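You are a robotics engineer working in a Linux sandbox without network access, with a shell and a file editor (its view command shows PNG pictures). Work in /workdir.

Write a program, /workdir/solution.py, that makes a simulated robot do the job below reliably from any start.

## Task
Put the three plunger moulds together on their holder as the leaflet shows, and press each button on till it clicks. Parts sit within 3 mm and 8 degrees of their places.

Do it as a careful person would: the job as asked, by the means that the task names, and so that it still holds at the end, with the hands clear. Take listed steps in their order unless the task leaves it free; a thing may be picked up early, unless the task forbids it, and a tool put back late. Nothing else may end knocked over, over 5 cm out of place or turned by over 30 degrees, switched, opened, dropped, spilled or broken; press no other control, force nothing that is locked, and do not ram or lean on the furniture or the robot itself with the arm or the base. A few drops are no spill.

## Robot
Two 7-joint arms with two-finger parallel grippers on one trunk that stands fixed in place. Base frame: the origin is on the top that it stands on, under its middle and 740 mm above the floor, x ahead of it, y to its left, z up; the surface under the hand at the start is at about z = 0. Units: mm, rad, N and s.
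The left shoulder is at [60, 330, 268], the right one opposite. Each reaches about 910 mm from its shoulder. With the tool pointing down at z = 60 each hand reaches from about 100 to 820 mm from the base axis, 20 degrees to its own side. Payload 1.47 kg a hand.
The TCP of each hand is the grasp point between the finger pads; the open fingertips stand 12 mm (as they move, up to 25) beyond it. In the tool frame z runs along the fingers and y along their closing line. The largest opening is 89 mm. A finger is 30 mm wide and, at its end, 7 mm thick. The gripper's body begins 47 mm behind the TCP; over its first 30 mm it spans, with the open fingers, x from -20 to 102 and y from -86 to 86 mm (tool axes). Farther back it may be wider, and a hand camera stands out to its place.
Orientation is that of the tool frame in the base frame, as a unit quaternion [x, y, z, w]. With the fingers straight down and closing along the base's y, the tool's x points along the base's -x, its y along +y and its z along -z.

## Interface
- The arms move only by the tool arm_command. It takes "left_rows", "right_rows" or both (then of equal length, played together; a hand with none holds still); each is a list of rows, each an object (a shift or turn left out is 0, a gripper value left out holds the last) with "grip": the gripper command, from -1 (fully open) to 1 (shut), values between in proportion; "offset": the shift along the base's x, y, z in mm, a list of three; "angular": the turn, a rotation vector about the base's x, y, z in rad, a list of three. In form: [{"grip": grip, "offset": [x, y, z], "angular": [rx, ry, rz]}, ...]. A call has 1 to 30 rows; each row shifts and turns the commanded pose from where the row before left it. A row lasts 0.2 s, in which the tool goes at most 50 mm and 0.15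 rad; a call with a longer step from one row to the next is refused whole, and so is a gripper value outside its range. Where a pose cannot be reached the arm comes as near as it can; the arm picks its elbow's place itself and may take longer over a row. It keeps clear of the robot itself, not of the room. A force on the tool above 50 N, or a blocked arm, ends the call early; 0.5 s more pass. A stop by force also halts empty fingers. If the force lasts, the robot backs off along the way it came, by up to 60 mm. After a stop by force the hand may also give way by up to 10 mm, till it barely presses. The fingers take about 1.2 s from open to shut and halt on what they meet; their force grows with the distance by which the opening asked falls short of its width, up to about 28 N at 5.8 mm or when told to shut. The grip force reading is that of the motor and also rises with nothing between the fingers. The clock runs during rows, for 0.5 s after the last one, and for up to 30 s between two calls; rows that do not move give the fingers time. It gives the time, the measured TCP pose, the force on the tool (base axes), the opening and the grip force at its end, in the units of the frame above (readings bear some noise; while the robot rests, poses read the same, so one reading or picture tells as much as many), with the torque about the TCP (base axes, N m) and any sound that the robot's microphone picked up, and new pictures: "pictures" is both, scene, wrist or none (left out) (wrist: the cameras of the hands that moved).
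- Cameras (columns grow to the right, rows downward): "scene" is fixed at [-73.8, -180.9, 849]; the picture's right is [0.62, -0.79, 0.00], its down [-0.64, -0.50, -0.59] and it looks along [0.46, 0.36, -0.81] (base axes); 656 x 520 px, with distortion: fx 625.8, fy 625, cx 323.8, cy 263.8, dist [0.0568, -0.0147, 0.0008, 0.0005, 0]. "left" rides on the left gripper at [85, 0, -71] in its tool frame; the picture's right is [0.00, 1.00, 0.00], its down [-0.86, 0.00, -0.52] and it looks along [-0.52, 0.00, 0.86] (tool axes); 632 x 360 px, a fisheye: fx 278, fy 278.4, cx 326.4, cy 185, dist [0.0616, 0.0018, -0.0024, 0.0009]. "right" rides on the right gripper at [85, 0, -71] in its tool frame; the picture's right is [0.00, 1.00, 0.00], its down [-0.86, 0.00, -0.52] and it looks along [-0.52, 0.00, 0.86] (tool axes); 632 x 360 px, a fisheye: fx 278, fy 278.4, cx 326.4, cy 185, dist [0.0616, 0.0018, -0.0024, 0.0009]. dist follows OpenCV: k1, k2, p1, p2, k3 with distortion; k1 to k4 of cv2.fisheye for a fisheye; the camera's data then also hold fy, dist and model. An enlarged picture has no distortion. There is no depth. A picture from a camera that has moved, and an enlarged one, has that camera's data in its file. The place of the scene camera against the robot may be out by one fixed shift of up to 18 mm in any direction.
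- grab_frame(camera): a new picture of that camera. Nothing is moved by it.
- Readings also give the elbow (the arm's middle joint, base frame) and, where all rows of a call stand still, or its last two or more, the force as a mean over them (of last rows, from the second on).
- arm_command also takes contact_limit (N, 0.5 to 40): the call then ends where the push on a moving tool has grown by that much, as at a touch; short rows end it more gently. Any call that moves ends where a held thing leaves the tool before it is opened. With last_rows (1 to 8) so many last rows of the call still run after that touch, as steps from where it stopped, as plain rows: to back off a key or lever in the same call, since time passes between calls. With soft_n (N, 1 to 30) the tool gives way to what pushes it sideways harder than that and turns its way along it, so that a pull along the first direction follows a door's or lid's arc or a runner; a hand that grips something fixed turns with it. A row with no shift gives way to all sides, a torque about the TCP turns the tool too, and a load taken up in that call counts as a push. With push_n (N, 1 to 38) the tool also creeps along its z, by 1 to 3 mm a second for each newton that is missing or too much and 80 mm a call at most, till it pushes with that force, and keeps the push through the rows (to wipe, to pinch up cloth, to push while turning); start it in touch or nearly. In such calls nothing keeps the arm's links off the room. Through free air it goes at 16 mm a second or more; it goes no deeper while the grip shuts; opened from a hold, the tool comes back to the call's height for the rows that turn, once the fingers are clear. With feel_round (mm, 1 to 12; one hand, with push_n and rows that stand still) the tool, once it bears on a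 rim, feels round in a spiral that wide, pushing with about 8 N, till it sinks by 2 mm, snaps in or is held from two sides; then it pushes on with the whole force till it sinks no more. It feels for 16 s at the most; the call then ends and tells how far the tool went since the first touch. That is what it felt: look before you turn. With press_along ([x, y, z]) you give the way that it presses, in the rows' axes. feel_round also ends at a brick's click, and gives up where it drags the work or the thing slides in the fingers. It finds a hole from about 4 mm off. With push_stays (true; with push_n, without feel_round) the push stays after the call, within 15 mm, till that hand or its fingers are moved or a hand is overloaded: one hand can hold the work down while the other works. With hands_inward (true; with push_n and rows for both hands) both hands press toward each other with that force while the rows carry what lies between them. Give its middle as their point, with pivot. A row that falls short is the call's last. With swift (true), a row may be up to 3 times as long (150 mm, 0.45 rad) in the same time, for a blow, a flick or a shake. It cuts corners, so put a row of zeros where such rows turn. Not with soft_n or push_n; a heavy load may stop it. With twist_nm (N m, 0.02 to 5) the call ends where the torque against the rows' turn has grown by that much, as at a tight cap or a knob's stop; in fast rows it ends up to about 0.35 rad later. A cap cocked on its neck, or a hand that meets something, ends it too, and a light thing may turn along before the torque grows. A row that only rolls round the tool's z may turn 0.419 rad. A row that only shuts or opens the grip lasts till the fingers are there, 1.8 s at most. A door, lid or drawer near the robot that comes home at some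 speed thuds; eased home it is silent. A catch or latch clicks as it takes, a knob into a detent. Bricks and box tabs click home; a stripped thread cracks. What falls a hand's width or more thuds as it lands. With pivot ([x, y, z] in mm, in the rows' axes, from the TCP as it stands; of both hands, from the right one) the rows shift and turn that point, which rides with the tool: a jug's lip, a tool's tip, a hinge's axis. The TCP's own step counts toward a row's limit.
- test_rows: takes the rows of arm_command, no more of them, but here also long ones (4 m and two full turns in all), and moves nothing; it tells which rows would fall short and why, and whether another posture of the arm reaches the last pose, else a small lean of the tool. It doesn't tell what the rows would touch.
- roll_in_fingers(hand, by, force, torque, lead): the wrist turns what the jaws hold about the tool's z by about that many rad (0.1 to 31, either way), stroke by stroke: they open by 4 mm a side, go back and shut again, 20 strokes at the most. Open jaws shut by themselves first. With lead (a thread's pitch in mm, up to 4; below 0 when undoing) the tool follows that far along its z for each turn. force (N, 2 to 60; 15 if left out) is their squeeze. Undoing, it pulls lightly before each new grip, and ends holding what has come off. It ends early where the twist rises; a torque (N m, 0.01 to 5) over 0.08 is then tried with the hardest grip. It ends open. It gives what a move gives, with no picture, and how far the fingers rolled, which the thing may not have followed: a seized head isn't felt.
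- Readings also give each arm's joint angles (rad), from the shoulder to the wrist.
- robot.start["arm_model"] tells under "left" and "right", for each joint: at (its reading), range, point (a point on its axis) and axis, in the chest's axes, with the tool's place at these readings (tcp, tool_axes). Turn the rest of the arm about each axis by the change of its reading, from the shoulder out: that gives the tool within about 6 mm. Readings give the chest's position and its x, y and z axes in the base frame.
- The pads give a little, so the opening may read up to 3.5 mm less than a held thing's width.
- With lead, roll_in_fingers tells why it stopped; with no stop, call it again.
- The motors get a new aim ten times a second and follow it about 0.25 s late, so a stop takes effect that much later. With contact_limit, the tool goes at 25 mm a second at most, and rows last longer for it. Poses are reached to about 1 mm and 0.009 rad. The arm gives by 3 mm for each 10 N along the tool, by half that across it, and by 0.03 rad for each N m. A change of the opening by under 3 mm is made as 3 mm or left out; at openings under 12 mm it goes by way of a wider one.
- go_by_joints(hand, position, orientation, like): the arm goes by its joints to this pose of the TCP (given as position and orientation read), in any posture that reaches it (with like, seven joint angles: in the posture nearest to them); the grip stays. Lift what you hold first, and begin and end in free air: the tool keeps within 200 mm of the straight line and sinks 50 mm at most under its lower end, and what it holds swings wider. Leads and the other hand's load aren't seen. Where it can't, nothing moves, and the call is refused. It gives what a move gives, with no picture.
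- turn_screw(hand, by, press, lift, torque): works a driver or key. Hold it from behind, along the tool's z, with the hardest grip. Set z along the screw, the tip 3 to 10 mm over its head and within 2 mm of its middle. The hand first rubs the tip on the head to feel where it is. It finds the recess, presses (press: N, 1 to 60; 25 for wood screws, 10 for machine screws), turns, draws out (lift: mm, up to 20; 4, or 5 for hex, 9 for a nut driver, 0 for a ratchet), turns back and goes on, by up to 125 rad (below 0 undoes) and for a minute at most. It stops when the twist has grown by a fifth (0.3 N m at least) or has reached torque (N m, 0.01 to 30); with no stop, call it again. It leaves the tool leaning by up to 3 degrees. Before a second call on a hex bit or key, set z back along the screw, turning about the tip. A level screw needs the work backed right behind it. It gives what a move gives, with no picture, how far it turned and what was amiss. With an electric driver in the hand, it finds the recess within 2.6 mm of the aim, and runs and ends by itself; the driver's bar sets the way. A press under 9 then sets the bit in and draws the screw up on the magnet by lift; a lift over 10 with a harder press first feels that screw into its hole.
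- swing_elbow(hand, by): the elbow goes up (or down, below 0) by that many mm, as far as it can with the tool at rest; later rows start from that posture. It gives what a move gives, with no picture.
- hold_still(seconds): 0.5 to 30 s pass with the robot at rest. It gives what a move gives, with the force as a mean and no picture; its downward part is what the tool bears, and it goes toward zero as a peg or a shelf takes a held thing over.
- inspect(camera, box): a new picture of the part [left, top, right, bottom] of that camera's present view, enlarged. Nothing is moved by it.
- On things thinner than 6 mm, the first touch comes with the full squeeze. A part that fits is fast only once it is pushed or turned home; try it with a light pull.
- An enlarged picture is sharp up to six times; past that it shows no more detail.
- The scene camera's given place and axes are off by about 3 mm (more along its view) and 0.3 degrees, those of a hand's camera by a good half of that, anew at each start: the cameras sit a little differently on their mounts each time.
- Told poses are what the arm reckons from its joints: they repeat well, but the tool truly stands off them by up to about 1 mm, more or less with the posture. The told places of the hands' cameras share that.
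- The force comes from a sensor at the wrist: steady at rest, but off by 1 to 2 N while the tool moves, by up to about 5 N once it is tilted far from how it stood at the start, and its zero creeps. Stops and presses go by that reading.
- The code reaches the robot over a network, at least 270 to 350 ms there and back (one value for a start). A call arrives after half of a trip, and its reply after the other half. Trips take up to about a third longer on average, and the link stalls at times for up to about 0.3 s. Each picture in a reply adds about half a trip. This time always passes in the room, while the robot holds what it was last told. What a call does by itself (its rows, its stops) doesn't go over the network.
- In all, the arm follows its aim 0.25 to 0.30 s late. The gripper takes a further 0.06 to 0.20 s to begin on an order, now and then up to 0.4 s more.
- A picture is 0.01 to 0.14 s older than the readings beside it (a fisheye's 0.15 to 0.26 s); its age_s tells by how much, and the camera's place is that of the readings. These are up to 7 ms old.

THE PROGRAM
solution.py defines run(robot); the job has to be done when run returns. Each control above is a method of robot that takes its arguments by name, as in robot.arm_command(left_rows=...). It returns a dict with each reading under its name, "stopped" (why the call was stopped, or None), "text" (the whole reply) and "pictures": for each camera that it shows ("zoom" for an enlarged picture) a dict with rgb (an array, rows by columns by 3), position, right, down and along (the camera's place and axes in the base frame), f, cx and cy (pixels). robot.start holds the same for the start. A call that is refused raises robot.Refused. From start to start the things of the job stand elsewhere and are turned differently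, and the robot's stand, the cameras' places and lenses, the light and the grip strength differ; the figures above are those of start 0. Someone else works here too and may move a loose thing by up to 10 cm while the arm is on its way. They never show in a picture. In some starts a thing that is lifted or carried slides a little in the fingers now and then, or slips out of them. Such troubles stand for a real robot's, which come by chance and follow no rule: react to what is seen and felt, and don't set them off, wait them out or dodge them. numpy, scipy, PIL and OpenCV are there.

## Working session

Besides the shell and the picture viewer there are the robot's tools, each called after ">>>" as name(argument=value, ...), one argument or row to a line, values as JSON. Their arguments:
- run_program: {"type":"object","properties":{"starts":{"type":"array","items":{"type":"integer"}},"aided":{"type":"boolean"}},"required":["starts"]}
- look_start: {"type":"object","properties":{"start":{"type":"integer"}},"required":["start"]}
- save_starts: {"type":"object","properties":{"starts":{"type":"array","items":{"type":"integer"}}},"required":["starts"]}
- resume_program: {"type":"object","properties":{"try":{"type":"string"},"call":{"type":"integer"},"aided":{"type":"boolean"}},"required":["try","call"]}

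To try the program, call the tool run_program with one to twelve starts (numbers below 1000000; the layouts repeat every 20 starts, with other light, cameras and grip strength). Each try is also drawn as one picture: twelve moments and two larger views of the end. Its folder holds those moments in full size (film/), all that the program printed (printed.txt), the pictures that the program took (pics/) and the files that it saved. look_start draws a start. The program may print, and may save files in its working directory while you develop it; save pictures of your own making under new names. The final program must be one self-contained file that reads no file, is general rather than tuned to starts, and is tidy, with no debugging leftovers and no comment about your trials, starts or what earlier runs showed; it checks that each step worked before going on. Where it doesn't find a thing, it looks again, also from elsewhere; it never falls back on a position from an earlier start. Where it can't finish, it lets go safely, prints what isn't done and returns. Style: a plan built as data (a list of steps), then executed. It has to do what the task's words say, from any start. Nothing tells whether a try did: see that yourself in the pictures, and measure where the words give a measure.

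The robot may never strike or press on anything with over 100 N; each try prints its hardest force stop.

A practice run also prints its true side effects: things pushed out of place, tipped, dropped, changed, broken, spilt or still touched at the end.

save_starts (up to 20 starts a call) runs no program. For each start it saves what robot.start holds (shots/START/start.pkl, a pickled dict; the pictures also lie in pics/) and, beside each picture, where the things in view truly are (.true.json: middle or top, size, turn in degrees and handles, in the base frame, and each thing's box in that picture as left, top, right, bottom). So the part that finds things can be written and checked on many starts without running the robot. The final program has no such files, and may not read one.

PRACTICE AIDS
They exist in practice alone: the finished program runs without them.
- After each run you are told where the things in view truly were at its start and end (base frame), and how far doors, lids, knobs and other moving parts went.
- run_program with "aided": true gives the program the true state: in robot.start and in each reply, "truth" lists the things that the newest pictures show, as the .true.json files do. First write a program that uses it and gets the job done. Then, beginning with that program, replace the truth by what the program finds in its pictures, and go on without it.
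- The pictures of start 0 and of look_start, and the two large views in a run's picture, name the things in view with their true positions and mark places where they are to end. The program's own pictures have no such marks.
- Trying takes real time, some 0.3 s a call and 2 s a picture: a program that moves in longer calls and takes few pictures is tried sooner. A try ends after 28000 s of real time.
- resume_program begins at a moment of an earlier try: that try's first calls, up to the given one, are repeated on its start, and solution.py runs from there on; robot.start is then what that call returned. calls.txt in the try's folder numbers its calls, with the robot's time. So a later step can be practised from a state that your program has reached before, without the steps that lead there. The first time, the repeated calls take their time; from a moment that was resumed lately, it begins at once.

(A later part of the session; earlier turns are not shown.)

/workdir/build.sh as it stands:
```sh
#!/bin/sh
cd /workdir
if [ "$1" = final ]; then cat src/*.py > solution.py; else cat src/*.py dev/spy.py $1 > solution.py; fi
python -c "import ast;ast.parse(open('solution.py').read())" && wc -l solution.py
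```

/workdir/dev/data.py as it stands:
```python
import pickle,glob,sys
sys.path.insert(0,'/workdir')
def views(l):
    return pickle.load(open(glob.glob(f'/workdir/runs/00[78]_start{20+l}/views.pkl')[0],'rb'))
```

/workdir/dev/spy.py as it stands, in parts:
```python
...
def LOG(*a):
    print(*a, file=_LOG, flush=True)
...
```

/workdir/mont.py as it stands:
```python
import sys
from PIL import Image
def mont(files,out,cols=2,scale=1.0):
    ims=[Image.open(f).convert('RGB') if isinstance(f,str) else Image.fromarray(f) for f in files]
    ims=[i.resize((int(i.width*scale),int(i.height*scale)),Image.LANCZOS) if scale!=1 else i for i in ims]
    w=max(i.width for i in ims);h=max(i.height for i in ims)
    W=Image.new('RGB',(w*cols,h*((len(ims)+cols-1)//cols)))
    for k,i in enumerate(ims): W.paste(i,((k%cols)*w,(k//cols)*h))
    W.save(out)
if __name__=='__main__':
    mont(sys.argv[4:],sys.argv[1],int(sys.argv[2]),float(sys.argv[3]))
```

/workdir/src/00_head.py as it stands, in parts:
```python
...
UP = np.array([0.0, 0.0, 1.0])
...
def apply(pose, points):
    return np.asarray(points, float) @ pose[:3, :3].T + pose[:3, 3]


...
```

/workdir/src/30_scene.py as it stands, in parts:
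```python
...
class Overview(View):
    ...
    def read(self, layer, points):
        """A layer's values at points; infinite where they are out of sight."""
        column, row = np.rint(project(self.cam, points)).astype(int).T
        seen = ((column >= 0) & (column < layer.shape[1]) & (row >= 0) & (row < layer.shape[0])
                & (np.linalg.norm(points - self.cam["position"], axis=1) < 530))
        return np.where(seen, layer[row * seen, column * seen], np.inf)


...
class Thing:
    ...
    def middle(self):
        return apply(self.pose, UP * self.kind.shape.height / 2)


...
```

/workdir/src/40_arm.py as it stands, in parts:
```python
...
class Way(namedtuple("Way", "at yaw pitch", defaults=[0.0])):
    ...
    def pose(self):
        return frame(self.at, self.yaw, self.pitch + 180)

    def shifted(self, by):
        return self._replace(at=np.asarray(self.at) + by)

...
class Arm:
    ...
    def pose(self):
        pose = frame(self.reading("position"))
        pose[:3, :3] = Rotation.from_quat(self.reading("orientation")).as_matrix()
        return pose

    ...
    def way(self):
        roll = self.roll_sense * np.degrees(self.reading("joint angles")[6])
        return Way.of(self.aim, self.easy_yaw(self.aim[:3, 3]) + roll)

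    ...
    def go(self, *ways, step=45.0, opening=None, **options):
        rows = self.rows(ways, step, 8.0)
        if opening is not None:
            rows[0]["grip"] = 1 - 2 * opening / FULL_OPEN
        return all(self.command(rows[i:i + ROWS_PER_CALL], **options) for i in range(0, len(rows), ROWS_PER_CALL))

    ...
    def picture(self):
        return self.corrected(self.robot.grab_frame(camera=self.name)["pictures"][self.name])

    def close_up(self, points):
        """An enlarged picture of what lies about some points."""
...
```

```bash
cd /workdir && cat src/30_scene.py src/40_arm.py
```

```text
# ---------------------------------------------------------------- mapping the table

CELL = 2.0
CORNER = np.array([-80.0, -560.0])
GRID = CORNER + CELL * np.moveaxis(np.indices((400, 670)), 0, -1)
COLUMNS = [((60, 330), 52), ((60, -330), 52), ((8, 0), 52)]     # the robot's own: (middle, radius)
HUES = {"orange": (14, 43), "yellow": (43, 80), "green": (80, 165), "pink": (290, 354)}


def cells(points):
    index = np.rint((np.asarray(points)[..., :2] - CORNER) / CELL).astype(int)
    return tuple(np.moveaxis(np.clip(index, 0, np.array(GRID.shape[:2]) - 1), -1, 0))


def lifted(flat, height):
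    return np.c_[flat.reshape(-1, 2), np.full(flat.size // 2, height)]


def disc(radius):
    return cv2.getStructuringElement(cv2.MORPH_ELLIPSE, (2 * round(radius / CELL) + 1,) * 2)


class Overview(View):
    """A wide picture that knows where it shows the bare blue table."""

    def __init__(self, cam, screens=()):
        super().__init__(cam, screens)
        red, green, blue = np.moveaxis(cv2.GaussianBlur(self.log, (0, 0), 0.7), -1, 0)
        tint = np.dstack([blue - red, 2 * green - red - blue])
        bluish = (green > 4.2) & (tint[..., 0] > 0.5 * np.percentile(tint[..., 0], 90))
        self.odd = np.linalg.norm(tint - np.median(tint[bluish], axis=0), axis=2) / 0.28
        for shape, pose in self.screens:
            for corners in shape.corners:
                cv2.fillConvexPoly(self.odd, cv2.convexHull(project(cam, apply(pose, corners)).astype(np.int32)), 9.0)
        grey = cv2.cvtColor(cam["rgb"], cv2.COLOR_RGB2GRAY)
        speckle = np.abs(np.log((grey + 12.0) / (cv2.medianBlur(grey, 21) + 12.0)))
        self.busy = cv2.dilate(self.odd + 3 * cv2.GaussianBlur(speckle, (0, 0), 1.2), np.ones((2, 2)))

    def read(self, layer, points):
        """A layer's values at points; infinite where they are out of sight."""
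        column, row = np.rint(project(self.cam, points)).astype(int).T
        seen = ((column >= 0) & (column < layer.shape[1]) & (row >= 0) & (row < layer.shape[0])
                & (np.linalg.norm(points - self.cam["position"], axis=1) < 530))
        return np.where(seen, layer[row * seen, column * seen], np.inf)


def within(middle, radius):
    return np.linalg.norm(GRID - np.asarray(middle)[:2], axis=2) < radius


def carve(views, layer, flat, height):
    """How unlike the table a place looks in the view that shows it barest."""
    points = lifted(flat, height)
    return np.min([view.read(getattr(view, layer), points) for view in views], axis=0).reshape(flat.shape[:-1])


def colour_of(views, points):
    """The colour that most pixels on these points have."""
    pixels = np.vstack([view.cam["rgb"][tuple(np.rint(project(view.cam, points[view.shows(points)])).astype(int).T[::-1])]
                        for view in views])
    if not len(pixels):
        return None
    hue, fullness, _ = cv2.cvtColor(pixels[None].astype(np.float32) / 255, cv2.COLOR_RGB2HSV)[0].T
    votes = {name: np.mean((hue > low) & (hue < high) & (fullness > (0.2 if name == "pink" else 0.3)))
             for name, (low, high) in HUES.items()}
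    votes["white"] = 0.6 * np.mean(fullness < 0.25)
    return max(votes, key=votes.get) if max(votes.values()) > 0.2 else None


def nearest(views, at, count):
    """The views that show a place from closest by."""
    around = np.asarray(at) + [[15, 0, 0], [-15, 0, 0], [0, 15, 0], [0, -15, 0]]
    showing = [view for view in views if view.shows(around).all()]
    return sorted(showing, key=lambda view: np.linalg.norm(view.cam["position"] - at))[:count]


@dataclass(eq=False)
class Thing:
    kind: Kind
    pose: np.ndarray
    score: float = 0.0

    @property
    def points(self):
        return apply(self.pose, self.kind.shape.points)

    @property
    def middle(self):
        return apply(self.pose, UP * self.kind.shape.height / 2)


def recognise(kinds, at, views, doubt):
    """The kind and pose that best explain what stands at a place."""
    found = []
    for kind in kinds:
        for yaw in np.arange(0, kind.period or 1, 30):
            spread = [doubt, doubt, 1.0, 0, 0, 12.0 * bool(kind.period)]
            found.append(Thing(kind, *fit(kind.shape, frame([*at[:2], 0], yaw), views, spread)))
    return max(found, key=lambda thing: thing.score)


def peaks(values, allowed, apart):
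    """The allowed places where a map is highest of all around, highest first."""
    top = allowed & (values == cv2.dilate(values, disc(apart)))
    chosen = []
    for place in GRID[top][np.argsort(-values[top])]:
        if all(np.linalg.norm(place - other) > apart for other in chosen):
            chosen.append(place)
    return chosen


class Chart:
    """What a set of wide pictures tells of the table: what stands on it, and how high."""

    def __init__(self, views):
        self.views = views
        bare = carve(views, "odd", GRID, 5.0) < 0.65
        patches, _ = ndimage.label(bare)
        self.covered = np.bincount(patches.ravel())[patches] * bare < 60
        self.depth = ndimage.distance_transform_edt(self.covered) * CELL

    def holder(self):
        """The holder's pose, from the one patch of its size."""
        patches, count = ndimage.label(self.depth > 18)
        found = []
        for index in range(1, count + 1):
            middle, sides, angle = cv2.minAreaRect(GRID[patches == index].astype(np.float32))
            if 170 < max(sides) < 260 and min(sides) < 70:
                views = nearest(self.views, [*middle, 10], 4)
                yaw = angle + 90 * (sides[1] > sides[0])
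                found += [fit(HOLDER, frame([*middle, 0], yaw + turn), views, [3, 5, 1, 0, 0, 2]) for turn in (0, 180)]
        pose, score = max(found, key=lambda one: one[1], default=(None, 0))
        return pose

    def things(self):
        """Everything that may be a part, as the kind that it is most like."""
        found = []
        on_table = ndimage.uniform_filter(self.covered.astype(float), round(90 / CELL)) < 0.6
        on_table &= (GRID[..., 0] > 0) & ~np.any([within(middle, radius + 8) for middle, radius in COLUMNS], axis=0)
        depth = ndimage.gaussian_filter(self.depth, 1.0)
        for place in peaks(depth, on_table & (depth > 6) & (depth < 26), 14):
            views = nearest(self.views, [*place, 10], 2)
            spot = GRID[within(place, 0.8 * depth[cells(place)])]
            colour = colour_of(views, lifted(spot, 10.0)) if views else None
            kinds = [kind for kind in KINDS if kind.colour == colour]
            found += [recognise(kinds, place, views, 4.0)] if kinds else []
        busy = ndimage.gaussian_filter(np.minimum(carve(self.views, "busy", GRID, 8.0), 1.6), 1.3)
        apart = ndimage.distance_transform_edt(self.depth < 10) * CELL > 20
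        return found + [Thing(SPRING, frame([*place, 0]), busy[cells(place)] - 0.7)
                        for place in peaks(busy, on_table & apart & (busy > 0.8), 14)]

    def heights(self, holder, things):
        """How high all but the given things may stand. What is broad, like a leaflet, slopes back."""
        local = np.abs(apply(np.linalg.inv(holder), lifted(GRID, 0))) - HOLDER.points.max(axis=0)
        beyond = local[:, :2].max(axis=1).reshape(GRID.shape[:2])
        other = self.covered & (beyond > 14)
        for thing in things:
            other &= ~within(thing.middle, thing.kind.shape.radius + 10)
        broad = ndimage.distance_transform_edt(self.depth < 50) * CELL < 72
        behind = GRID[..., 0] - np.maximum.accumulate(np.where(self.covered, CORNER[0], GRID[..., 0]), axis=0)
        limit = np.where(broad, 15 + 2 * behind, 95)
        heights = np.zeros(other.shape, np.float32)
        for height in np.arange(10.0, 271.0, 10.0):
            heights[other] = height
            other &= limit > height
            other[other] = carve(self.views, "odd", GRID[other], height) > 0.65
        heights = np.maximum(cv2.morphologyEx(heights, cv2.MORPH_CLOSE, disc(14)), HOLDER.height * (beyond < 0))
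        for middle, radius in COLUMNS:
            heights[within(middle, radius)] = 400
        return heights


class Relief:
    """The heights of all that the hand must keep off, widened by various margins."""
    MARGINS = (18, 12, 8, 4)

    def __init__(self, ground, things):
        heights = ground.copy()
        for thing in things:
            np.maximum.at(heights, cells(thing.points), thing.points[:, 2])
        self.wide = {margin: cv2.dilate(heights, disc(margin)) for margin in self.MARGINS}

    def depth(self, points, margin):
        """How far the points would have to rise to be clear."""
        return float((self.wide[margin][cells(points)] - points[:, 2]).max())

    def room(self, points):
        return next((margin for margin in self.MARGINS if self.depth(points, margin) < -1), 0)


# ---------------------------------------------------------------- the arms

FULL_OPEN = 88.8
ROWS_PER_CALL = 30
OPEN_FINGERS = Shape([box((-14.6, 14.6), (45 * side, 53.4 * side), (-26.2, 11.5)) for side in (1, -1)])


def fingertip(opening):
    """How far the fingertips stand beyond the TCP."""
    return np.sqrt(55 ** 2 - (opening / 2 - 9) ** 2) - 29.9


def finger_boxes(opening):
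    tip, inner = fingertip(opening), opening / 2
    return [((-15, 15), (side * inner, side * (inner + thick)), (tip - back, tip - front))
            for side in (1, -1) for thick, front, back in ((8, 0, 8), (12, 8, 34), (24, 34, 48), (42, 48, 72))]


@lru_cache(maxsize=None)
def fingers(opening):
    """The fingers as a screen before the camera, taken a little large."""
    return Shape([box(*((min(span) - 1, max(span) + 1) for span in spans)) for spans in finger_boxes(opening)], spacing=50)


@lru_cache(maxsize=None)
def hand_points(opening):
    """Points throughout the fingers, the body, the camera and the wrist, in the tool frame."""
    boxes = finger_boxes(opening) + [((-20, 102), (-40, 40), (-77, -47)), ((-50, 50), (-50, 50), (-120, -77))]
    return np.vstack([np.stack(np.meshgrid(*(np.linspace(*span, 2 + int(np.ptp(span) / 8)) for span in spans)), -1)
                      .reshape(-1, 3) for spans in boxes])


class Way(namedtuple("Way", "at yaw pitch", defaults=[0.0])):
    """A pose of the tool. At yaw 0 its camera stands toward -x; pitch raises the camera."""

    @classmethod
    def of(cls, pose, near):
        """The way closest to a pose, its yaw within half a turn of near."""
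        yaw = near + wrap(bearing(pose[:3, 1]) - 90 - near)
        along = frame(yaw=-yaw)[:3, :3] @ pose[:3, 2]
        return cls(pose[:3, 3].copy(), yaw, np.degrees(np.arctan2(-along[0], -along[2])))

    @property
    def pose(self):
        return frame(self.at, self.yaw, self.pitch + 180)

    def shifted(self, by):
        return self._replace(at=np.asarray(self.at) + by)

    def at_height(self, height):
        return self._replace(at=np.array([*self.at[:2], height]))

    def toward(self, other, share):
        return Way(*(np.add(a, share * np.subtract(b, a)) for a, b in zip(self, other)))

    def steps_to(self, other, step, turn_step):
        turn = np.hypot(other.yaw - self.yaw, other.pitch - self.pitch)
        count = int(max(np.linalg.norm(np.subtract(other.at, self.at)) / step, turn / turn_step)) + 1
        return [self.toward(other, (i + 1) / count) for i in range(count)]


class Arm:
    """One arm with its gripper and camera. It keeps track of the pose that it was told."""

    def __init__(self, robot, name):
        self.robot, self.name, self.reply = robot, name, robot.start
        model = robot.start["arm_model"][name]
        self.base = np.array(model["point"][0][:2])
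        self.aim = self.pose
        self.first_cam, self.first_pose, self.lens_error = robot.start["pictures"][name], self.pose, np.zeros(3)
        self.roll_sense = np.sign(model["axis"][6][2])
        self.calibrate()

    def reading(self, what):
        return self.reply[self.name + "_" + what]

    @property
    def pose(self):
        pose = frame(self.reading("position"))
        pose[:3, :3] = Rotation.from_quat(self.reading("orientation")).as_matrix()
        return pose

    @property
    def way(self):
        roll = self.roll_sense * np.degrees(self.reading("joint angles")[6])
        return Way.of(self.aim, self.easy_yaw(self.aim[:3, 3]) + roll)

    def easy_yaw(self, at):
        """The yaw at which the wrist stands in the middle of its range."""
        return bearing(np.asarray(at)[:2] - self.base) - 180

    def strain(self, way):
        """A rough cost of a way, which grows toward the ends of the arm's range."""
        wrist = apply(way.pose, [0, 0, -280])
        out = np.linalg.norm(wrist[:2] - self.base)
        return (abs(way.yaw - self.easy_yaw(wrist)) / 140) ** 6 + max(0, 215 - out, out - 690) / 8

    def rows(self, ways, step, turn_step):
        rows, pose, last = [], self.aim, self.way
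        for way in ways:
            for between in last.steps_to(way, step, turn_step):
                ahead = between.pose
                turn = Rotation.from_matrix(ahead[:3, :3] @ pose[:3, :3].T).as_rotvec()
                rows.append({"offset": (ahead - pose)[:3, 3].tolist(), "angular": turn.tolist()})
                pose = ahead
            last = way
        return rows

    def can_go(self, ways, opening):
        rows = self.rows(ways, 500, 100)
        rows[0]["grip"] = 1 - 2 * opening / FULL_OPEN
        try:
            return "would fall short" not in self.robot.test_rows(**{self.name + "_rows": rows})["text"]
        except self.robot.Refused:
            return False

    def command(self, rows, **options):
        """Play rows; true if the tool came through them."""
        self.reply = self.robot.arm_command(**{self.name + "_rows": rows}, **options)
        for row in rows:
            self.aim[:3, 3] += row.get("offset", 0)
            self.aim[:3, :3] = Rotation.from_rotvec(row.get("angular", [0, 0, 0])).as_matrix() @ self.aim[:3, :3]
        pose = self.pose
        slack = Rotation.from_matrix(pose[:3, :3] @ self.aim[:3, :3].T).magnitude()
        arrived = not self.reply["stopped"] and slack < 0.04 and np.linalg.norm((pose - self.aim)[:3, 3]) < 4
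        if not arrived:
            self.aim = pose
        return arrived

    def go(self, *ways, step=45.0, opening=None, **options):
        rows = self.rows(ways, step, 8.0)
        if opening is not None:
            rows[0]["grip"] = 1 - 2 * opening / FULL_OPEN
        return all(self.command(rows[i:i + ROWS_PER_CALL], **options) for i in range(0, len(rows), ROWS_PER_CALL))

    def set_jaws(self, opening):
        self.command([{"grip": 1 - 2 * opening / FULL_OPEN}])

    def holds(self, kind):
        return abs(self.reading("grip_width") - kind.width) < 2.5 and self.reading("gripper_force") > 10

    def picture(self):
        return self.corrected(self.robot.grab_frame(camera=self.name)["pictures"][self.name])

    def close_up(self, points):
        """An enlarged picture of what lies about some points."""
        pixels = project(self.first_cam, apply(self.first_pose @ np.linalg.inv(self.pose), points))
        limit = np.array(self.first_cam["rgb"].shape[1::-1])
        side = np.clip(np.ptp(pixels, axis=0).max() + 36, 110, limit.min())
        corner = np.clip((pixels.min(axis=0) + pixels.max(axis=0) - side) / 2, 0, limit - side)
        reply = self.robot.inspect(camera=self.name, box=[int(v) for v in (*corner, *(corner + side))])
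        return self.corrected(reply["pictures"]["zoom"])

    def corrected(self, cam):
        return {**cam, "position": np.asarray(cam["position"]) - self.pose[:3, :3] @ self.lens_error}

    def screen(self):
        return fingers(round(self.reading("grip_width"))), self.pose

    def calibrate(self):
        """Learn how the camera sits on its mount from where it shows the open fingers."""
        pose, score = fit(OPEN_FINGERS, self.pose, [View(self.first_cam)], [2, 2, 3, 0, 0, 0], self.pose)
        if score > 0.35:
            self.lens_error = (np.linalg.inv(self.pose) @ pose)[:3, 3]
```

```bash
cd /workdir && cat src/50_job.py dev/spy.py dev/lib.py dev/show.py
```

```text
# ---------------------------------------------------------------- the job

PARKED = {"left": Way(np.array([330.0, 570, 300]), -140), "right": Way(np.array([330.0, -430, 330]), -200)}
LOOKOUTS = {"right": [(370, -130, -90), (290, 50, -90), (370, 50, -270), (290, -130, -270), (370, -290, -270)],
            "left": [(370, 480, -90), (290, 260, -90), (370, 260, -270), (290, 480, -270)]}
SPARE = 16.0        # opening beyond a part's width
ATTEMPTS = 6


class Setback(Exception):
    """Something did not go as meant; the step can be begun anew."""


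def grip_on(thing, yaw, pitch):
    """The way that has an upright thing between the pads."""
    way, tip = Way(np.zeros(3), yaw, pitch), fingertip(thing.kind.width)
    pad = apply(way.pose, [-15 * np.clip(pitch / 45, -1, 1), 0, tip])
    lowest = apply(way.pose, [[-15, 0, tip], [15, 0, tip]])[:, 2].min()
    return way.shifted(thing.pose[:3, 3] + [-pad[0], -pad[1], thing.kind.hold - lowest])


def way_onto(goal, held, period, yaw):
    """The way nearest to a yaw that sets a held thing on its goal."""
    off = yaw - Way.of(goal @ np.linalg.inv(held), yaw).yaw
    turn = off - wrap(off, period) if period else off
    way = Way.of(goal @ frame(yaw=turn) @ np.linalg.inv(held), yaw)
    return way.shifted(goal[:3, 3] - (way.pose @ held)[:3, 3])


class Job:
    def __init__(self, robot):
        self.arms = {name: Arm(robot, name) for name in ("left", "right")}
        self.arm = None
        self.holder = self.ground = None
        self.loose, self.placed = [], {}
        self.surveys = 0

    # moving about

    def engage(self, name):
        """Make one arm the working one, with the other out of its way."""
        if self.arm is not self.arms[name]:
            other = self.arms["left" if name == "right" else "right"]
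            way = PARKED[other.name]
            other.go(other.way.at_height(max(other.way.at[2], 230)), way, opening=40)
            self.arm = self.arms[name]
        return self.arm

    def relief(self, without=None):
        return Relief(self.ground, [thing for thing in [*self.loose, *self.placed.values()] if thing is not without])

    def route(self, start, end, points, relief):
        """Ways from start to end, high enough for the given points of the tool frame."""
        level = [start, *start.steps_to(end, 8, 5)]
        height = max(way.at[2] + relief.depth(apply(way.pose, points), 12) + 10 for way in level)
        height = min(max(height, start.at[2], end.at[2]), 330)
        return [start.at_height(height), end.at_height(height), end]

    # looking

    def survey(self):
        views, shift = [], (0, 30, -20)[self.surveys % 3]
        self.surveys += 1
        for name, lookouts in LOOKOUTS.items():
            arm = self.engage(name)
            arm.go(arm.way.at_height(max(arm.way.at[2], 200)), opening=FULL_OPEN)
            for x, y, yaw in lookouts:
                arm.go(Way(np.array([x + shift, y + shift, 230.0]), yaw))
                views.append(Overview(arm.picture(), [arm.screen()]))
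        chart = Chart(views)
        self.holder = chart.holder() if self.holder is None else self.holder
        if self.holder is None:
            raise Setback("the holder is not to be seen")
        self.loose = [thing for thing in chart.things() if thing.score > 0.3 or thing.kind is SPRING]
        self.ground = chart.heights(self.holder, self.loose)

    def view_of(self, points, *screens):
        return View(self.arm.close_up(points), [self.arm.screen(), *((s.kind.shape, s.pose) for s in screens)])

    def sight_holder(self, seat, *screens):
        """Place the holder afresh, as the working hand's camera shows it from where it is."""
        around = apply(self.holder, [[seat.offset + x, y, 10] for x in (-70, 70) for y in (-50, 50)])
        view = self.view_of(around, *screens, *self.placed.values())
        pose, score = fit(HOLDER, self.holder, [view], [1, 1, 1, 0, 0, 0.3], self.holder @ frame([seat.offset, 0, 0]))
        return pose if score > 0.25 else self.holder

    # planning a grasp

    def grasps(self, arm, thing, goal):
        """Pairs of ways to take a thing and to set it on its goal, the most promising first."""
        kind, relief, found = thing.kind, self.relief(without=thing), []
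        hand = hand_points(kind.width + SPARE)

        def cost(way):
            room = relief.room(apply(way.pose, hand))
            return arm.strain(way) + (12 / room - 0.6 if room else np.inf)

        easy = arm.easy_yaw(thing.middle)
        yaws = bearing(thing.pose[:3, 0]) + 90 + np.arange(0, 360, kind.period if kind.by_flats else 15)
        for pitch in (0, 25, 45):
            for yaw in easy + wrap(yaws - easy):
                take = grip_on(thing, yaw, pitch)
                price = cost(take) + pitch / 15
                if price < 15:
                    held = np.linalg.inv(take.pose) @ thing.pose
                    gives = [way_onto(goal, held, kind.period, arm.easy_yaw(goal[:3, 3]) + off) for off in range(-135, 136, 30)]
                    extra, give = min(((cost(way) + abs(way.yaw - yaw) / 200, way) for way in gives), key=lambda one: one[0])
                    found.append((price + extra, take, give))
        return [(take, give) for price, take, give in sorted(found, key=lambda one: one[0]) if price < 15]

    def choose_grasp(self, thing, goal):
        for name in ("left", "right"):
            for take, give in self.grasps(self.arms[name], thing, goal)[:12]:
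                arm, hand = self.engage(name), hand_points(thing.kind.width + SPARE)
                ways = self.route(arm.way, take, hand, self.relief()) + self.route(take, give.shifted(70 * UP), hand, self.relief())
                if arm.can_go([*ways, give], thing.kind.width + SPARE):
                    return take, give
        raise Setback(f"there is no clear way to take the {thing.kind.name}")

    # picking and placing

    def find(self, kind):
        alike = [thing for thing in self.loose if thing.kind.colour == kind.colour]
        if not alike:
            raise Setback(f"no {kind.name} is to be seen")
        return max(alike, key=lambda thing: (thing.kind is kind, thing.score))

    def examine(self, thing, doubt):
        kinds = [kind for kind in KINDS if kind.colour == thing.kind.colour]
        seen = recognise(kinds, thing.middle, [self.view_of(thing.points)], doubt)
        if seen.score < 0.35:
            raise Setback(f"the {thing.kind.name} is not where it was")
        thing.kind, thing.pose = seen.kind, seen.pose

    def pick(self, thing, take):
        arm, kind = self.arm, thing.kind
        opening = kind.width + SPARE
        hover = take.shifted(UP * (kind.shape.height - kind.hold + 25))
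        if not arm.go(*self.route(arm.way, hover, hand_points(opening), self.relief()), opening=opening):
            raise Setback("the way there was blocked")
        self.examine(thing, 4.0)
        if thing.kind is not kind:
            return False
        off = wrap(bearing(thing.pose[:3, 0]) + 90 - take.yaw, kind.period) if kind.by_flats else 0
        take = grip_on(thing, take.yaw + off, take.pitch)
        arm.go(take.at_height(hover.at[2]))
        if not arm.go(take, step=5, contact_limit=8):
            raise Setback(f"the fingers met something beside the {kind.name}")
        pose, score = fit(kind.shape, thing.pose, [self.view_of(thing.points)], [2, 2, 1, 0, 0, 3 * bool(kind.period)])
        if score < 0.3 or np.linalg.norm((pose - thing.pose)[:2, 3]) > 4:
            raise Setback(f"the {kind.name} has moved")
        self.held = np.linalg.inv(arm.pose) @ pose
        arm.set_jaws(0)
        if not arm.holds(kind):
            raise Setback(f"the fingers missed the {kind.name}")
        self.loose.remove(thing)
        return True

    def sight_held(self, kind):
        arm = self.arm
        thing = Thing(kind, arm.pose @ self.held)
        axes = frame(apply(thing.pose, UP * (kind.hold + 10)), arm.way.yaw)
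        thing.pose, thing.score = fit(kind.shape, thing.pose, [self.view_of(thing.points)],
                                      [2, 0.7, 2.5, 0, 3, 3 * bool(kind.period)], axes, rounds=14)
        self.held = np.linalg.inv(arm.pose) @ thing.pose
        return thing

    def place(self, kind, seat, give):
        arm = self.arm
        lift = UP * (kind.entry - kind.level + 8)
        load = np.vstack([hand_points(kind.width), apply(self.held, kind.shape.points)])
        if not arm.go(*self.route(arm.way, give.shifted(lift), load, self.relief())) or not arm.holds(kind):
            raise Setback(f"the {kind.name} slipped out")
        thing = self.sight_held(kind)
        goal = self.sight_holder(seat, thing) @ frame([seat.offset, 0, kind.level])
        give = way_onto(goal, self.held, kind.period, arm.way.yaw)
        arm.go(give.shifted(lift))
        if kind is BUTTON:
            arm.go(give, step=4, contact_limit=8)
            for _ in range(8):
                arm.go(arm.way.shifted(-1.5 * UP), step=4)
                arm.picture()
                if "click" in arm.reply["text"] or arm.reply["stopped"]:
                    break
        elif not arm.go(give.shifted(0.5 * UP), step=4, contact_limit=8):
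            raise Setback(f"the {kind.name} caught on the way in")
        arm.set_jaws(kind.width + 12)
        arm.go(arm.way.shifted(UP * (100 - kind.level - kind.hold)))
        thing = Thing(kind, give.pose @ self.held)
        others = [other for other in self.placed.values()]
        thing.pose, thing.score = fit(kind.shape, thing.pose, [self.view_of(thing.points, *others)],
                                      [1.5, 1.5, 3, 2, 2, 3 * bool(kind.period)], rounds=14)
        self.placed[kind, seat] = thing

    def assemble(self, kind, seat):
        for _ in range(ATTEMPTS):
            try:
                thing = self.find(kind)
                take, give = self.choose_grasp(thing, self.holder @ frame([seat.offset, 0, kind.level]))
                if self.pick(thing, take):
                    self.place(kind, seat, give)
                    return True
            except Setback as setback:
                print(f"{kind.name}: {setback}")
                self.arm.set_jaws(kind.width + SPARE)
                self.arm.go(self.arm.way.at_height(200))
                self.survey()
        return False


def run(robot):
    job = Job(robot)
    job.survey()
    for kinds in (STAMPS, CUPS, dict.fromkeys(SEATS, SPRING), dict.fromkeys(SEATS, BUTTON)):
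        for seat in SEATS:
            if not job.assemble(kinds[seat], seat):
                return
    job.arm.go(job.arm.way.at_height(250))


# ---- development instrumentation (not part of the final program)
import pickle, sys, time, traceback, os
np.set_printoptions(precision=1, suppress=True, linewidth=200)
_LOG = open('log.txt', 'w'); _ST = {'truth': [], 'n': 0, 'depth': 0, 'r': None}
def LOG(*a):
    print(*a, file=_LOG, flush=True)
def _desc(p): return np.r_[p[:3, 3], bearing(p[:3, 0]), tilt(p)]
def _caller():
    f = sys._getframe(2); out = []
    while f and len(out) < 3:
        if not f.f_code.co_name.startswith(('_', '<')) and f.f_code.co_name not in ('go', 'command'): out.append(f.f_code.co_name)
        f = f.f_back
    return '<'.join(out)
class _Spy:
    def __init__(s, robot): s._r = robot; s.start = robot.start; s.Refused = robot.Refused; s.calls = 0
    def __getattr__(s, name):
        def _call(**k):
            r = getattr(s._r, name)(**k); s.calls += 1
            if r.get('truth'): _ST['truth'] = r['truth']
            if name == 'test_rows': LOG('#%d' % s.calls, 'test', 'ok' if 'would fall short' not in r['text'] else r['text'][:260].replace('\n', ' '))
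            elif 'time_s' in r and name not in ('inspect', 'grab_frame'):
                h = 'left' if 'left_rows' in k or k.get('hand') == 'left' else 'right'
                extra = {a: b for a, b in r.items() if 'sound' in a or 'heard' in a}
                snd = [l for l in r['text'].split('\n') if any(w in l for w in ('click', 'thud', 'sound', 'short', 'crack'))]
                LOG('#%d' % s.calls, 't%.0f' % r['time_s'], _caller(), h[0], np.array(r[h + '_position']), 'F', np.array(r[h + '_contact_force']), 'w', r[h + '_grip_width'], r[h + '_gripper_force'], r['stopped'] or '', extra or '', ' '.join(snd)[:200])
            return r
        return _call
_fit0 = fit
def fit(shape, pose, views, spread, axes=None, **k):
    p, s = _fit0(shape, pose, views, spread, axes, **k)
    if not isinstance(views[0], Overview) and shape is not OPEN_FINGERS:
        name = next((kd.name for kd in KINDS if kd.shape is shape), 'holder'); mid = apply(p, UP * shape.height / 2); msg = ''
        if name != 'holder':
            T = [t for t in _ST['truth'] if name.split()[-1] in t['name']]
            if T:
                t = min(T, key=lambda t: np.linalg.norm(t['centre'] - mid)); msg = 'err %s yaw %.1f %s' % (mid - t['centre'], wrap(bearing(p[:3, 0]) - t['yaw'], 30), t['name'])
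        v = views[0]
        if not hasattr(v, '_id'):
            _ST['n'] += 1; v._id = _ST['n']
            pickle.dump(dict(name=name, guess=pose, pose=p, spread=spread, axes=axes, who=_caller(), truth=_ST['truth'], cam={**v.cam, 'rgb': cv2.imencode('.jpg', v.cam['rgb'], [1, 97])[1]},
                             screens=[(next((kd.name for kd in KINDS if kd.shape is sh), None) or round(2 * (abs(sh.corners[0][:, 1]).min() + 1)), q) for sh, q in v.screens]), open('fit%03d.pkl' % v._id, 'wb'))
        LOG('   fit%03d' % v._id, _caller().split('<')[0], name, _desc(p), 'moved', _desc(p)[:4] - _desc(pose)[:4], 's%.2f' % s, msg)
    return p, s
fit.__doc__ = _fit0.__doc__
_Chart0 = Chart.__init__
def _chart(s, views):
    _ST['depth'] += 1
    pickle.dump([({**v.cam, 'rgb': cv2.imencode('.jpg', v.cam['rgb'], [1, 98])[1]}, v.screens[0][1]) for v in views], open('survey%d.pkl' % _ST['depth'], 'wb'))
    _Chart0(s, views)
Chart.__init__ = _chart
_survey0 = Job.survey
def _survey(s, *a, **k):
    _survey0(s, *a, **k); LOG('SURVEY', _desc(s.holder), ' '.join('%s(%d,%d;%d)%.2f' % (t.kind.name, *t.middle[:2], tilt(t.pose), t.score) for t in s.loose))
Job.survey = _survey
_choose0 = Job.choose_grasp
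def _choose(s, thing, *a, **k):
    LOG('==', thing.kind.name, thing.middle); r = _choose0(s, thing, *a, **k); LOG('   grasp', s.arm.name, *['(yaw %.0f pitch %.0f)' % w[1:] for w in r if isinstance(w, Way)]); return r
Job.choose_grasp = _choose
def print(*a, **k):
    import builtins
    builtins.print(*a, **k)
    if 'file' not in k: builtins.print('PRINT', *a, file=_LOG, flush=True)
_run0 = run
def run(robot):
    try: _run0(_Spy(robot))
    except Exception: LOG(traceback.format_exc()); raise
import glob,sys,pickle,time
sys.path.insert(0,'/workdir');sys.path.insert(0,'/workdir/dev')
for _f in sorted(glob.glob('/workdir/src/*.py')): exec(compile(open(_f).read(),_f,'exec'))
from mont import mont
from data import views as survey_views
np.set_printoptions(precision=2,suppress=True,linewidth=160)
def draw(view,items,im=None,col=(255,0,0),r=0):
    im=(view.cam['rgb'] if im is None else im).copy()
    for shape,pose in items:
        s=shape.outline(apply(np.linalg.inv(pose),view.cam['position'])); P=apply(pose,shape.points[s>0]); P=P[view.shows(P)]
        for u in project(view.cam,P) if len(P) else []: cv2.circle(im,(int(round(u[0])),int(round(u[1]))),r,col,-1)
    return im
def L(run,n):
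    d=pickle.load(open(f'/workdir/runs/{run}/{n}.pkl','rb')); return d['cam'],d['r']
def desc(p): return np.r_[p[:3,3],bearing(p[:3,0]),tilt(p)]
R_,S_,H_=SEATS
LENS=np.array([85.3,0,-70.8])
def tool_of(cam):
    c,s=np.cos(np.radians(31.16)),np.sin(np.radians(31.16))
    y=cam['right']; z=unit(c*cam['along']-s*cam['down']); x=np.cross(y,z)
    T=np.eye(4);T[:3,:3]=np.c_[x,y,z];T[:3,3]=cam['position']-T[:3,:3]@LENS;return T
KN={k.name:k for k in KINDS}
def rundir(tag):
    return sorted(glob.glob(f'/workdir/runs/*{tag}'))[-1]
def loadfit(path):
    d=pickle.load(open(path,'rb')); d['cam']['rgb']=cv2.imdecode(d['cam']['rgb'],1)
    d['view']=View(d['cam'],[(KN[n].shape if isinstance(n,str) else fingers(n),q) for n,q in d['screens']])
    d['shape']=HOLDER if d['name']=='holder' else KN[d['name']].shape
    return d
def loadsurvey(path):
    return [Overview({**c,'rgb':cv2.imdecode(c['rgb'],1)},[(fingers(89),p)]) for c,p in pickle.load(open(path,'rb'))]
from lib import *
ims=[];raw='-r' in sys.argv
for a in sys.argv[1:]:
    if a=='-r': continue
    if 'start' in a: R=rundir(a);continue
    d=loadfit(f'{R}/fit{int(a):03d}.pkl');im=(255*(d['cam']['rgb']/255.)**.75).astype(np.uint8)
    if not raw: im=draw(d['view'],[(d['shape'],d['pose'])],im,r=1)
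    cv2.putText(im,a+' '+d['who'].split('<')[0],(5,25),0,.9,(255,255,0),2);ims.append(im)
mont(ims,'/workdir/pics/a.png',min(4,len(ims)),.7)
```

View /workdir/start0/pics/000_scene.png

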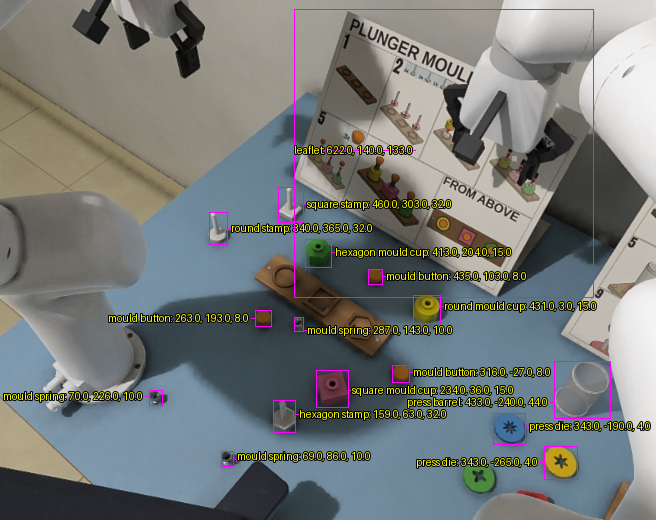

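```bash
cd /workdir && ls runs runs/*009*start42* | head -80; ls pics | head -50; grep -v "survey\|engage\|recognise" runs/*start42/log.txt | cut -c1-200 | tail -60
```

```text
runs:
002_start0
003_start0
004_start0
005_start0
006_start0
007_start20
007_start21
007_start22
007_start23
007_start24
007_start25
007_start26
007_start27
007_start28
007_start29
008_start30
008_start31
008_start32
008_start33
008_start34
008_start35
008_start36
008_start37
008_start38
008_start39
009_start42
009_start43

runs/009_start42:
calls.txt
film
film.png
fit001.pkl
fit002.pkl
fit003.pkl
fit004.pkl
fit005.pkl
fit006.pkl
fit007.pkl
fit008.pkl
fit009.pkl
fit010.pkl
fit011.pkl
fit012.pkl
fit013.pkl
fit014.pkl
fit015.pkl
fit016.pkl
fit017.pkl
fit018.pkl
fit019.pkl
fit020.pkl
fit021.pkl
fit022.pkl
fit023.pkl
fit024.pkl
fit025.pkl
fit026.pkl
fit027.pkl
fit028.pkl
fit029.pkl
fit030.pkl
fit031.pkl
fit032.pkl
fit033.pkl
fit034.pkl
fit035.pkl
fit036.pkl
fit037.pkl
fit038.pkl
fit039.pkl
fit040.pkl
fit041.pkl
fit042.pkl
fit043.pkl
fit044.pkl
log.txt
pics
printed.txt
a.png
b.png
cal_views.pkl
d_hc.png
d_hs.png
m0.png
m12.png
m16.png
m4.png
m8.png
   fit035 sight_holder holder [343.3  39.5  -0.9  90.1   0. ] moved [ 0.4 -1.2 -0.3  0.4] s0.79 
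#150 t264 place<assemble<run l [344.6 117.7 114.4] F [ 0.2 -0.1 -0.2] w 13.5 27.8   
#151 t267 place<assemble<run l [345.2 117.2  78.4] F [0.5 0.3 1. ] w 13.5 28.1   
#152 t268 set_jaws<place<assemble l [344.9 117.3  77.3] F [0.2 0.1 0. ] w 26.0 0.1   
#153 t270 place<assemble<run l [345.1 117.1 126.9] F [ 0.3  0.1 -0.2] w 26.0 0.1   
   fit036 place spring [343.7 115.1  45.3   8.3   1.6] moved [ 0.6 -0.3  1.2  0. ] s0.60 err [-1.1 -1.1  0. ] yaw 12.3 mould spring
== spring [336.  220.    9.8]
#155 test ok
   grasp left (yaw -210 pitch 0) (yaw -211 pitch -0)
#156 t274 pick<assemble<run l [337.7 220.6  70.2] F [ 0.3  0.  -0.1] w 29.9 0.0   
#158 t276 pick<assemble<run l [337.  221.5  70.3] F [ 0.2 -0.1 -0.2] w 29.9 0.0   
#159 t278 pick<assemble<run l [336.9 221.6  32.5] F [ 0.2 -0.1  0.1] w 29.9 0.2   
   fit038 pick spring [336.1 221.8   1.5   0.    0. ] moved [ 1.  -0.1  1.   0. ] s0.54 err [ 2.1 -1.2  1.2] yaw 2.0 mould spring
#161 t281 set_jaws<pick<assemble l [336.9 221.6  32.6] F [ 0.1 -0.1  0. ] w 13.5 27.5   
#162 t283 place<assemble<run l [344.3  40.3 112.8] F [ 0.2  0.2 -0.1] w 13.5 28.0   
   fit039 sight_held spring [344.1  40.2  82.4  -0.8   2.3] moved [ 0.5 -0.3  0.7  0. ] s0.62 err [ 3.4 -2.   2.2] yaw 1.2 mould spring
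   fit040 sight_holder holder [343.2  40.1  -1.9  90.    0. ] moved [ 0.4 -0.5 -1.3  0.3] s0.60 
#165 t286 place<assemble<run l [344.4  40.3 111.1] F [ 0.2  0.1 -0.3] w 13.5 28.1   
#166 t289 place<assemble<run l [344.   40.4  77.8] F [0.3 0.1 0.4] w 13.5 28.1 stopped in row 10 (left hand): the force on the tool changed by as much as was asked; the commanded pose now lies on the 
PRINT spring: the spring caught on the way in
#167 t291 set_jaws<assemble<run l [344.   40.3  77.8] F [ 0.3  0.  -0.2] w 29.9 0.2   
#168 t292 assemble<run<run l [343.7  41.2 199.4] F [ 0.3  0.  -0.3] w 29.9 0.1   
SURVEY [342.9  40.6  -0.6  89.7   0. ] round cup(342,-367;0)0.41 button(483,-242;0)0.66 button(393,180;0)0.69 button(468,-46;0)0.70 spring(276,-366;0)0.90 spring(266,-384;0)0.90 spring(184,116;0)0.48
== spring [ 276.  -366.     9.8]
PRINT spring: there is no clear way to take the spring
#191 t345 set_jaws<assemble<run l [270.5 459.7 229.8] F [ 0.4 -0.2 -0.4] w 29.9 0.1   
#192 t346 assemble<run<run l [270.4 459.7 199.1] F [ 0.4 -0.1 -0.2] w 29.9 0.1   
SURVEY [342.9  40.6  -0.6  89.7   0. ] round cup(343,-365;0)0.42 button(482,-242;0)0.71 button(468,-46;0)0.67 button(393,180;0)0.68 spring(264,-384;0)0.90 spring(184,116;0)0.67 spring(448,-356;0)0.56 
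== spring [ 264.  -384.     9.8]
PRINT spring: there is no clear way to take the spring
#215 t399 set_jaws<assemble<run l [290.5 480.3 229.1] F [ 0.4 -0.1 -0.4] w 29.1 0.0   
#216 t400 assemble<run<run l [291.2 480.5 199. ] F [ 0.2 -0.1 -0.2] w 29.1 0.0   
SURVEY [342.9  40.6  -0.6  89.7   0. ] button(483,-241;0)0.68 button(469,-45;0)0.71 button(392,181;0)0.58 spring(180,118;0)0.72 spring(448,-356;0)0.44 spring(420,-320;0)0.38
== spring [180.  118.    9.8]
#239 test ok
   grasp left (yaw -240 pitch 0) (yaw -241 pitch -0)
#240 t455 pick<assemble<run l [182.9 118.2  68.4] F [ 0.2 -0.1 -0.2] w 29.9 0.1   
#242 t457 pick<assemble<run l [185.2 115.3  68.4] F [ 0.2  0.1 -0.3] w 29.9 0.0   
#243 t460 pick<assemble<run l [185.4 115.   30.2] F [ 0.3 -0.1 -0.1] w 29.9 0.1   
   fit042 pick spring [182.2 114.9   0.5   0.    0. ] moved [-0.4  0.1  0.5  0. ] s0.55 err [ 0.2 -1.1  0.3] yaw -5.0 mould spring
#245 t462 set_jaws<pick<assemble l [185.4 115.   30.4] F [ 0.4 -0.1  0. ] w 14.3 27.7   
#246 t464 place<assemble<run l [346.1  40.6 111.5] F [ 0.3 -0.1 -0.5] w 14.3 28.2   
   fit043 sight_held spring [344.4  42.5  82.4  -0.3   5.1] moved [1.4 2.  0.5 0.1] s0.59 err [-0.2 -1.3  1.1] yaw -3.3 mould spring
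   fit044 sight_holder holder [343.4  39.2  -1.   90.1   0. ] moved [ 0.5 -1.4 -0.4  0.4] s0.55 
#249 t467 place<assemble<run l [347.   39.3 109.7] F [ 0.3  0.  -0.3] w 14.3 27.8   
#250 t469 place<assemble<run l [347.7  39.5 104.5] F [ 0.2 -0.1 -0.1] w 14.0 28.1 stopped in row 4 (left hand): the force on the tool changed by as much as was asked; the commanded pose now lies on th
PRINT spring: the spring caught on the way in
#251 t470 set_jaws<assemble<run l [346.6  40.  104.3] F [ 0.2  0.  -0.3] w 29.1 0.0   
#252 t472 assemble<run<run l [346.2  39.8 200.7] F [ 0.4 -0.3  0. ] w 29.1 0.1   
SURVEY [342.9  40.6  -0.6  89.7   0. ] round cup(342,-367;0)0.41 button(483,-242;0)0.65 button(393,180;0)0.71 button(469,-46;0)0.68 spring(266,-384;0)0.90 spring(276,-366;0)0.90 spring(718,-230;0)0.73
== spring [ 266.  -384.     9.8]
PRINT spring: there is no clear way to take the spring
#275 t525 set_jaws<assemble<run l [268.9 460.1 229.8] F [ 0.4 -0.3 -0.5] w 29.9 0.0   
#276 t526 assemble<run<run l [269.1 460.3 200.3] F [ 0.4 -0.2 -0.2] w 29.9 0.1   
SURVEY [342.9  40.6  -0.6  89.7   0. ] round cup(343,-366;0)0.41 button(482,-242;0)0.71 button(468,-46;0)0.70 button(393,180;0)0.67 spring(264,-384;0)0.90 spring(276,-364;0)0.90 spring(406,54;0)0.69 s
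== spring [ 264.  -384.     9.8]
PRINT spring: there is no clear way to take the spring
#299 t577 set_jaws<assemble<run l [290.3 479.7 229.2] F [ 0.4 -0.3 -0.3] w 29.1 0.0   
#300 t578 assemble<run<run l [290.3 479.9 199.2] F [ 0.4 -0.3 -0.4] w 29.1 0.1   
SURVEY [342.9  40.6  -0.6  89.7   0. ] button(483,-241;0)0.68 button(470,-46;0)0.71 button(392,181;0)0.62 spring(718,-252;0)0.77 spring(408,52;0)0.67 spring(416,-326;0)0.44 spring(450,-354;0)0.41
```

```bash
cd /workdir && python - <<'E'
import re
s=open('src/50_job.py').read()
s=s.replace("""        elif not arm.go(give.shifted(0.5 * UP), step=4, contact_limit=8):
""","""        elif not arm.go(give.shifted(1.5 * UP), step=4, contact_limit=8) and arm.pose[2, 3] > give.at[2] + 5:
""")
s=s.replace("""            for _ in range(8):
                arm.go(arm.way.shifted(-1.5 * UP), step=4)
                arm.picture()
""","""            for _ in range(14):
                arm.go(arm.way.shifted(-1.5 * UP), step=4)
                LOG({k: v for k, v in arm.reply.items() if k not in ('pictures', 'truth') and 'right' not in k} if _ == 0 else '')
                arm.close_up(apply(arm.pose @ self.held, kind.shape.points)); LOG([(t['name'], t['centre']) for t in _ST['truth'] if np.linalg.norm(t['centre'][:2] - goal[:2, 3]) < 8])
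""")
s=s.replace("""        self.ground = chart.heights""","""        self.loose = [t for t in self.loose if t.middle[1] > -300 and t.middle[0] < 520]
        self.ground = chart.heights""")
open('src/50_job.py','w').write(s)
E
./build.sh
```

```text
902 solution.py
```

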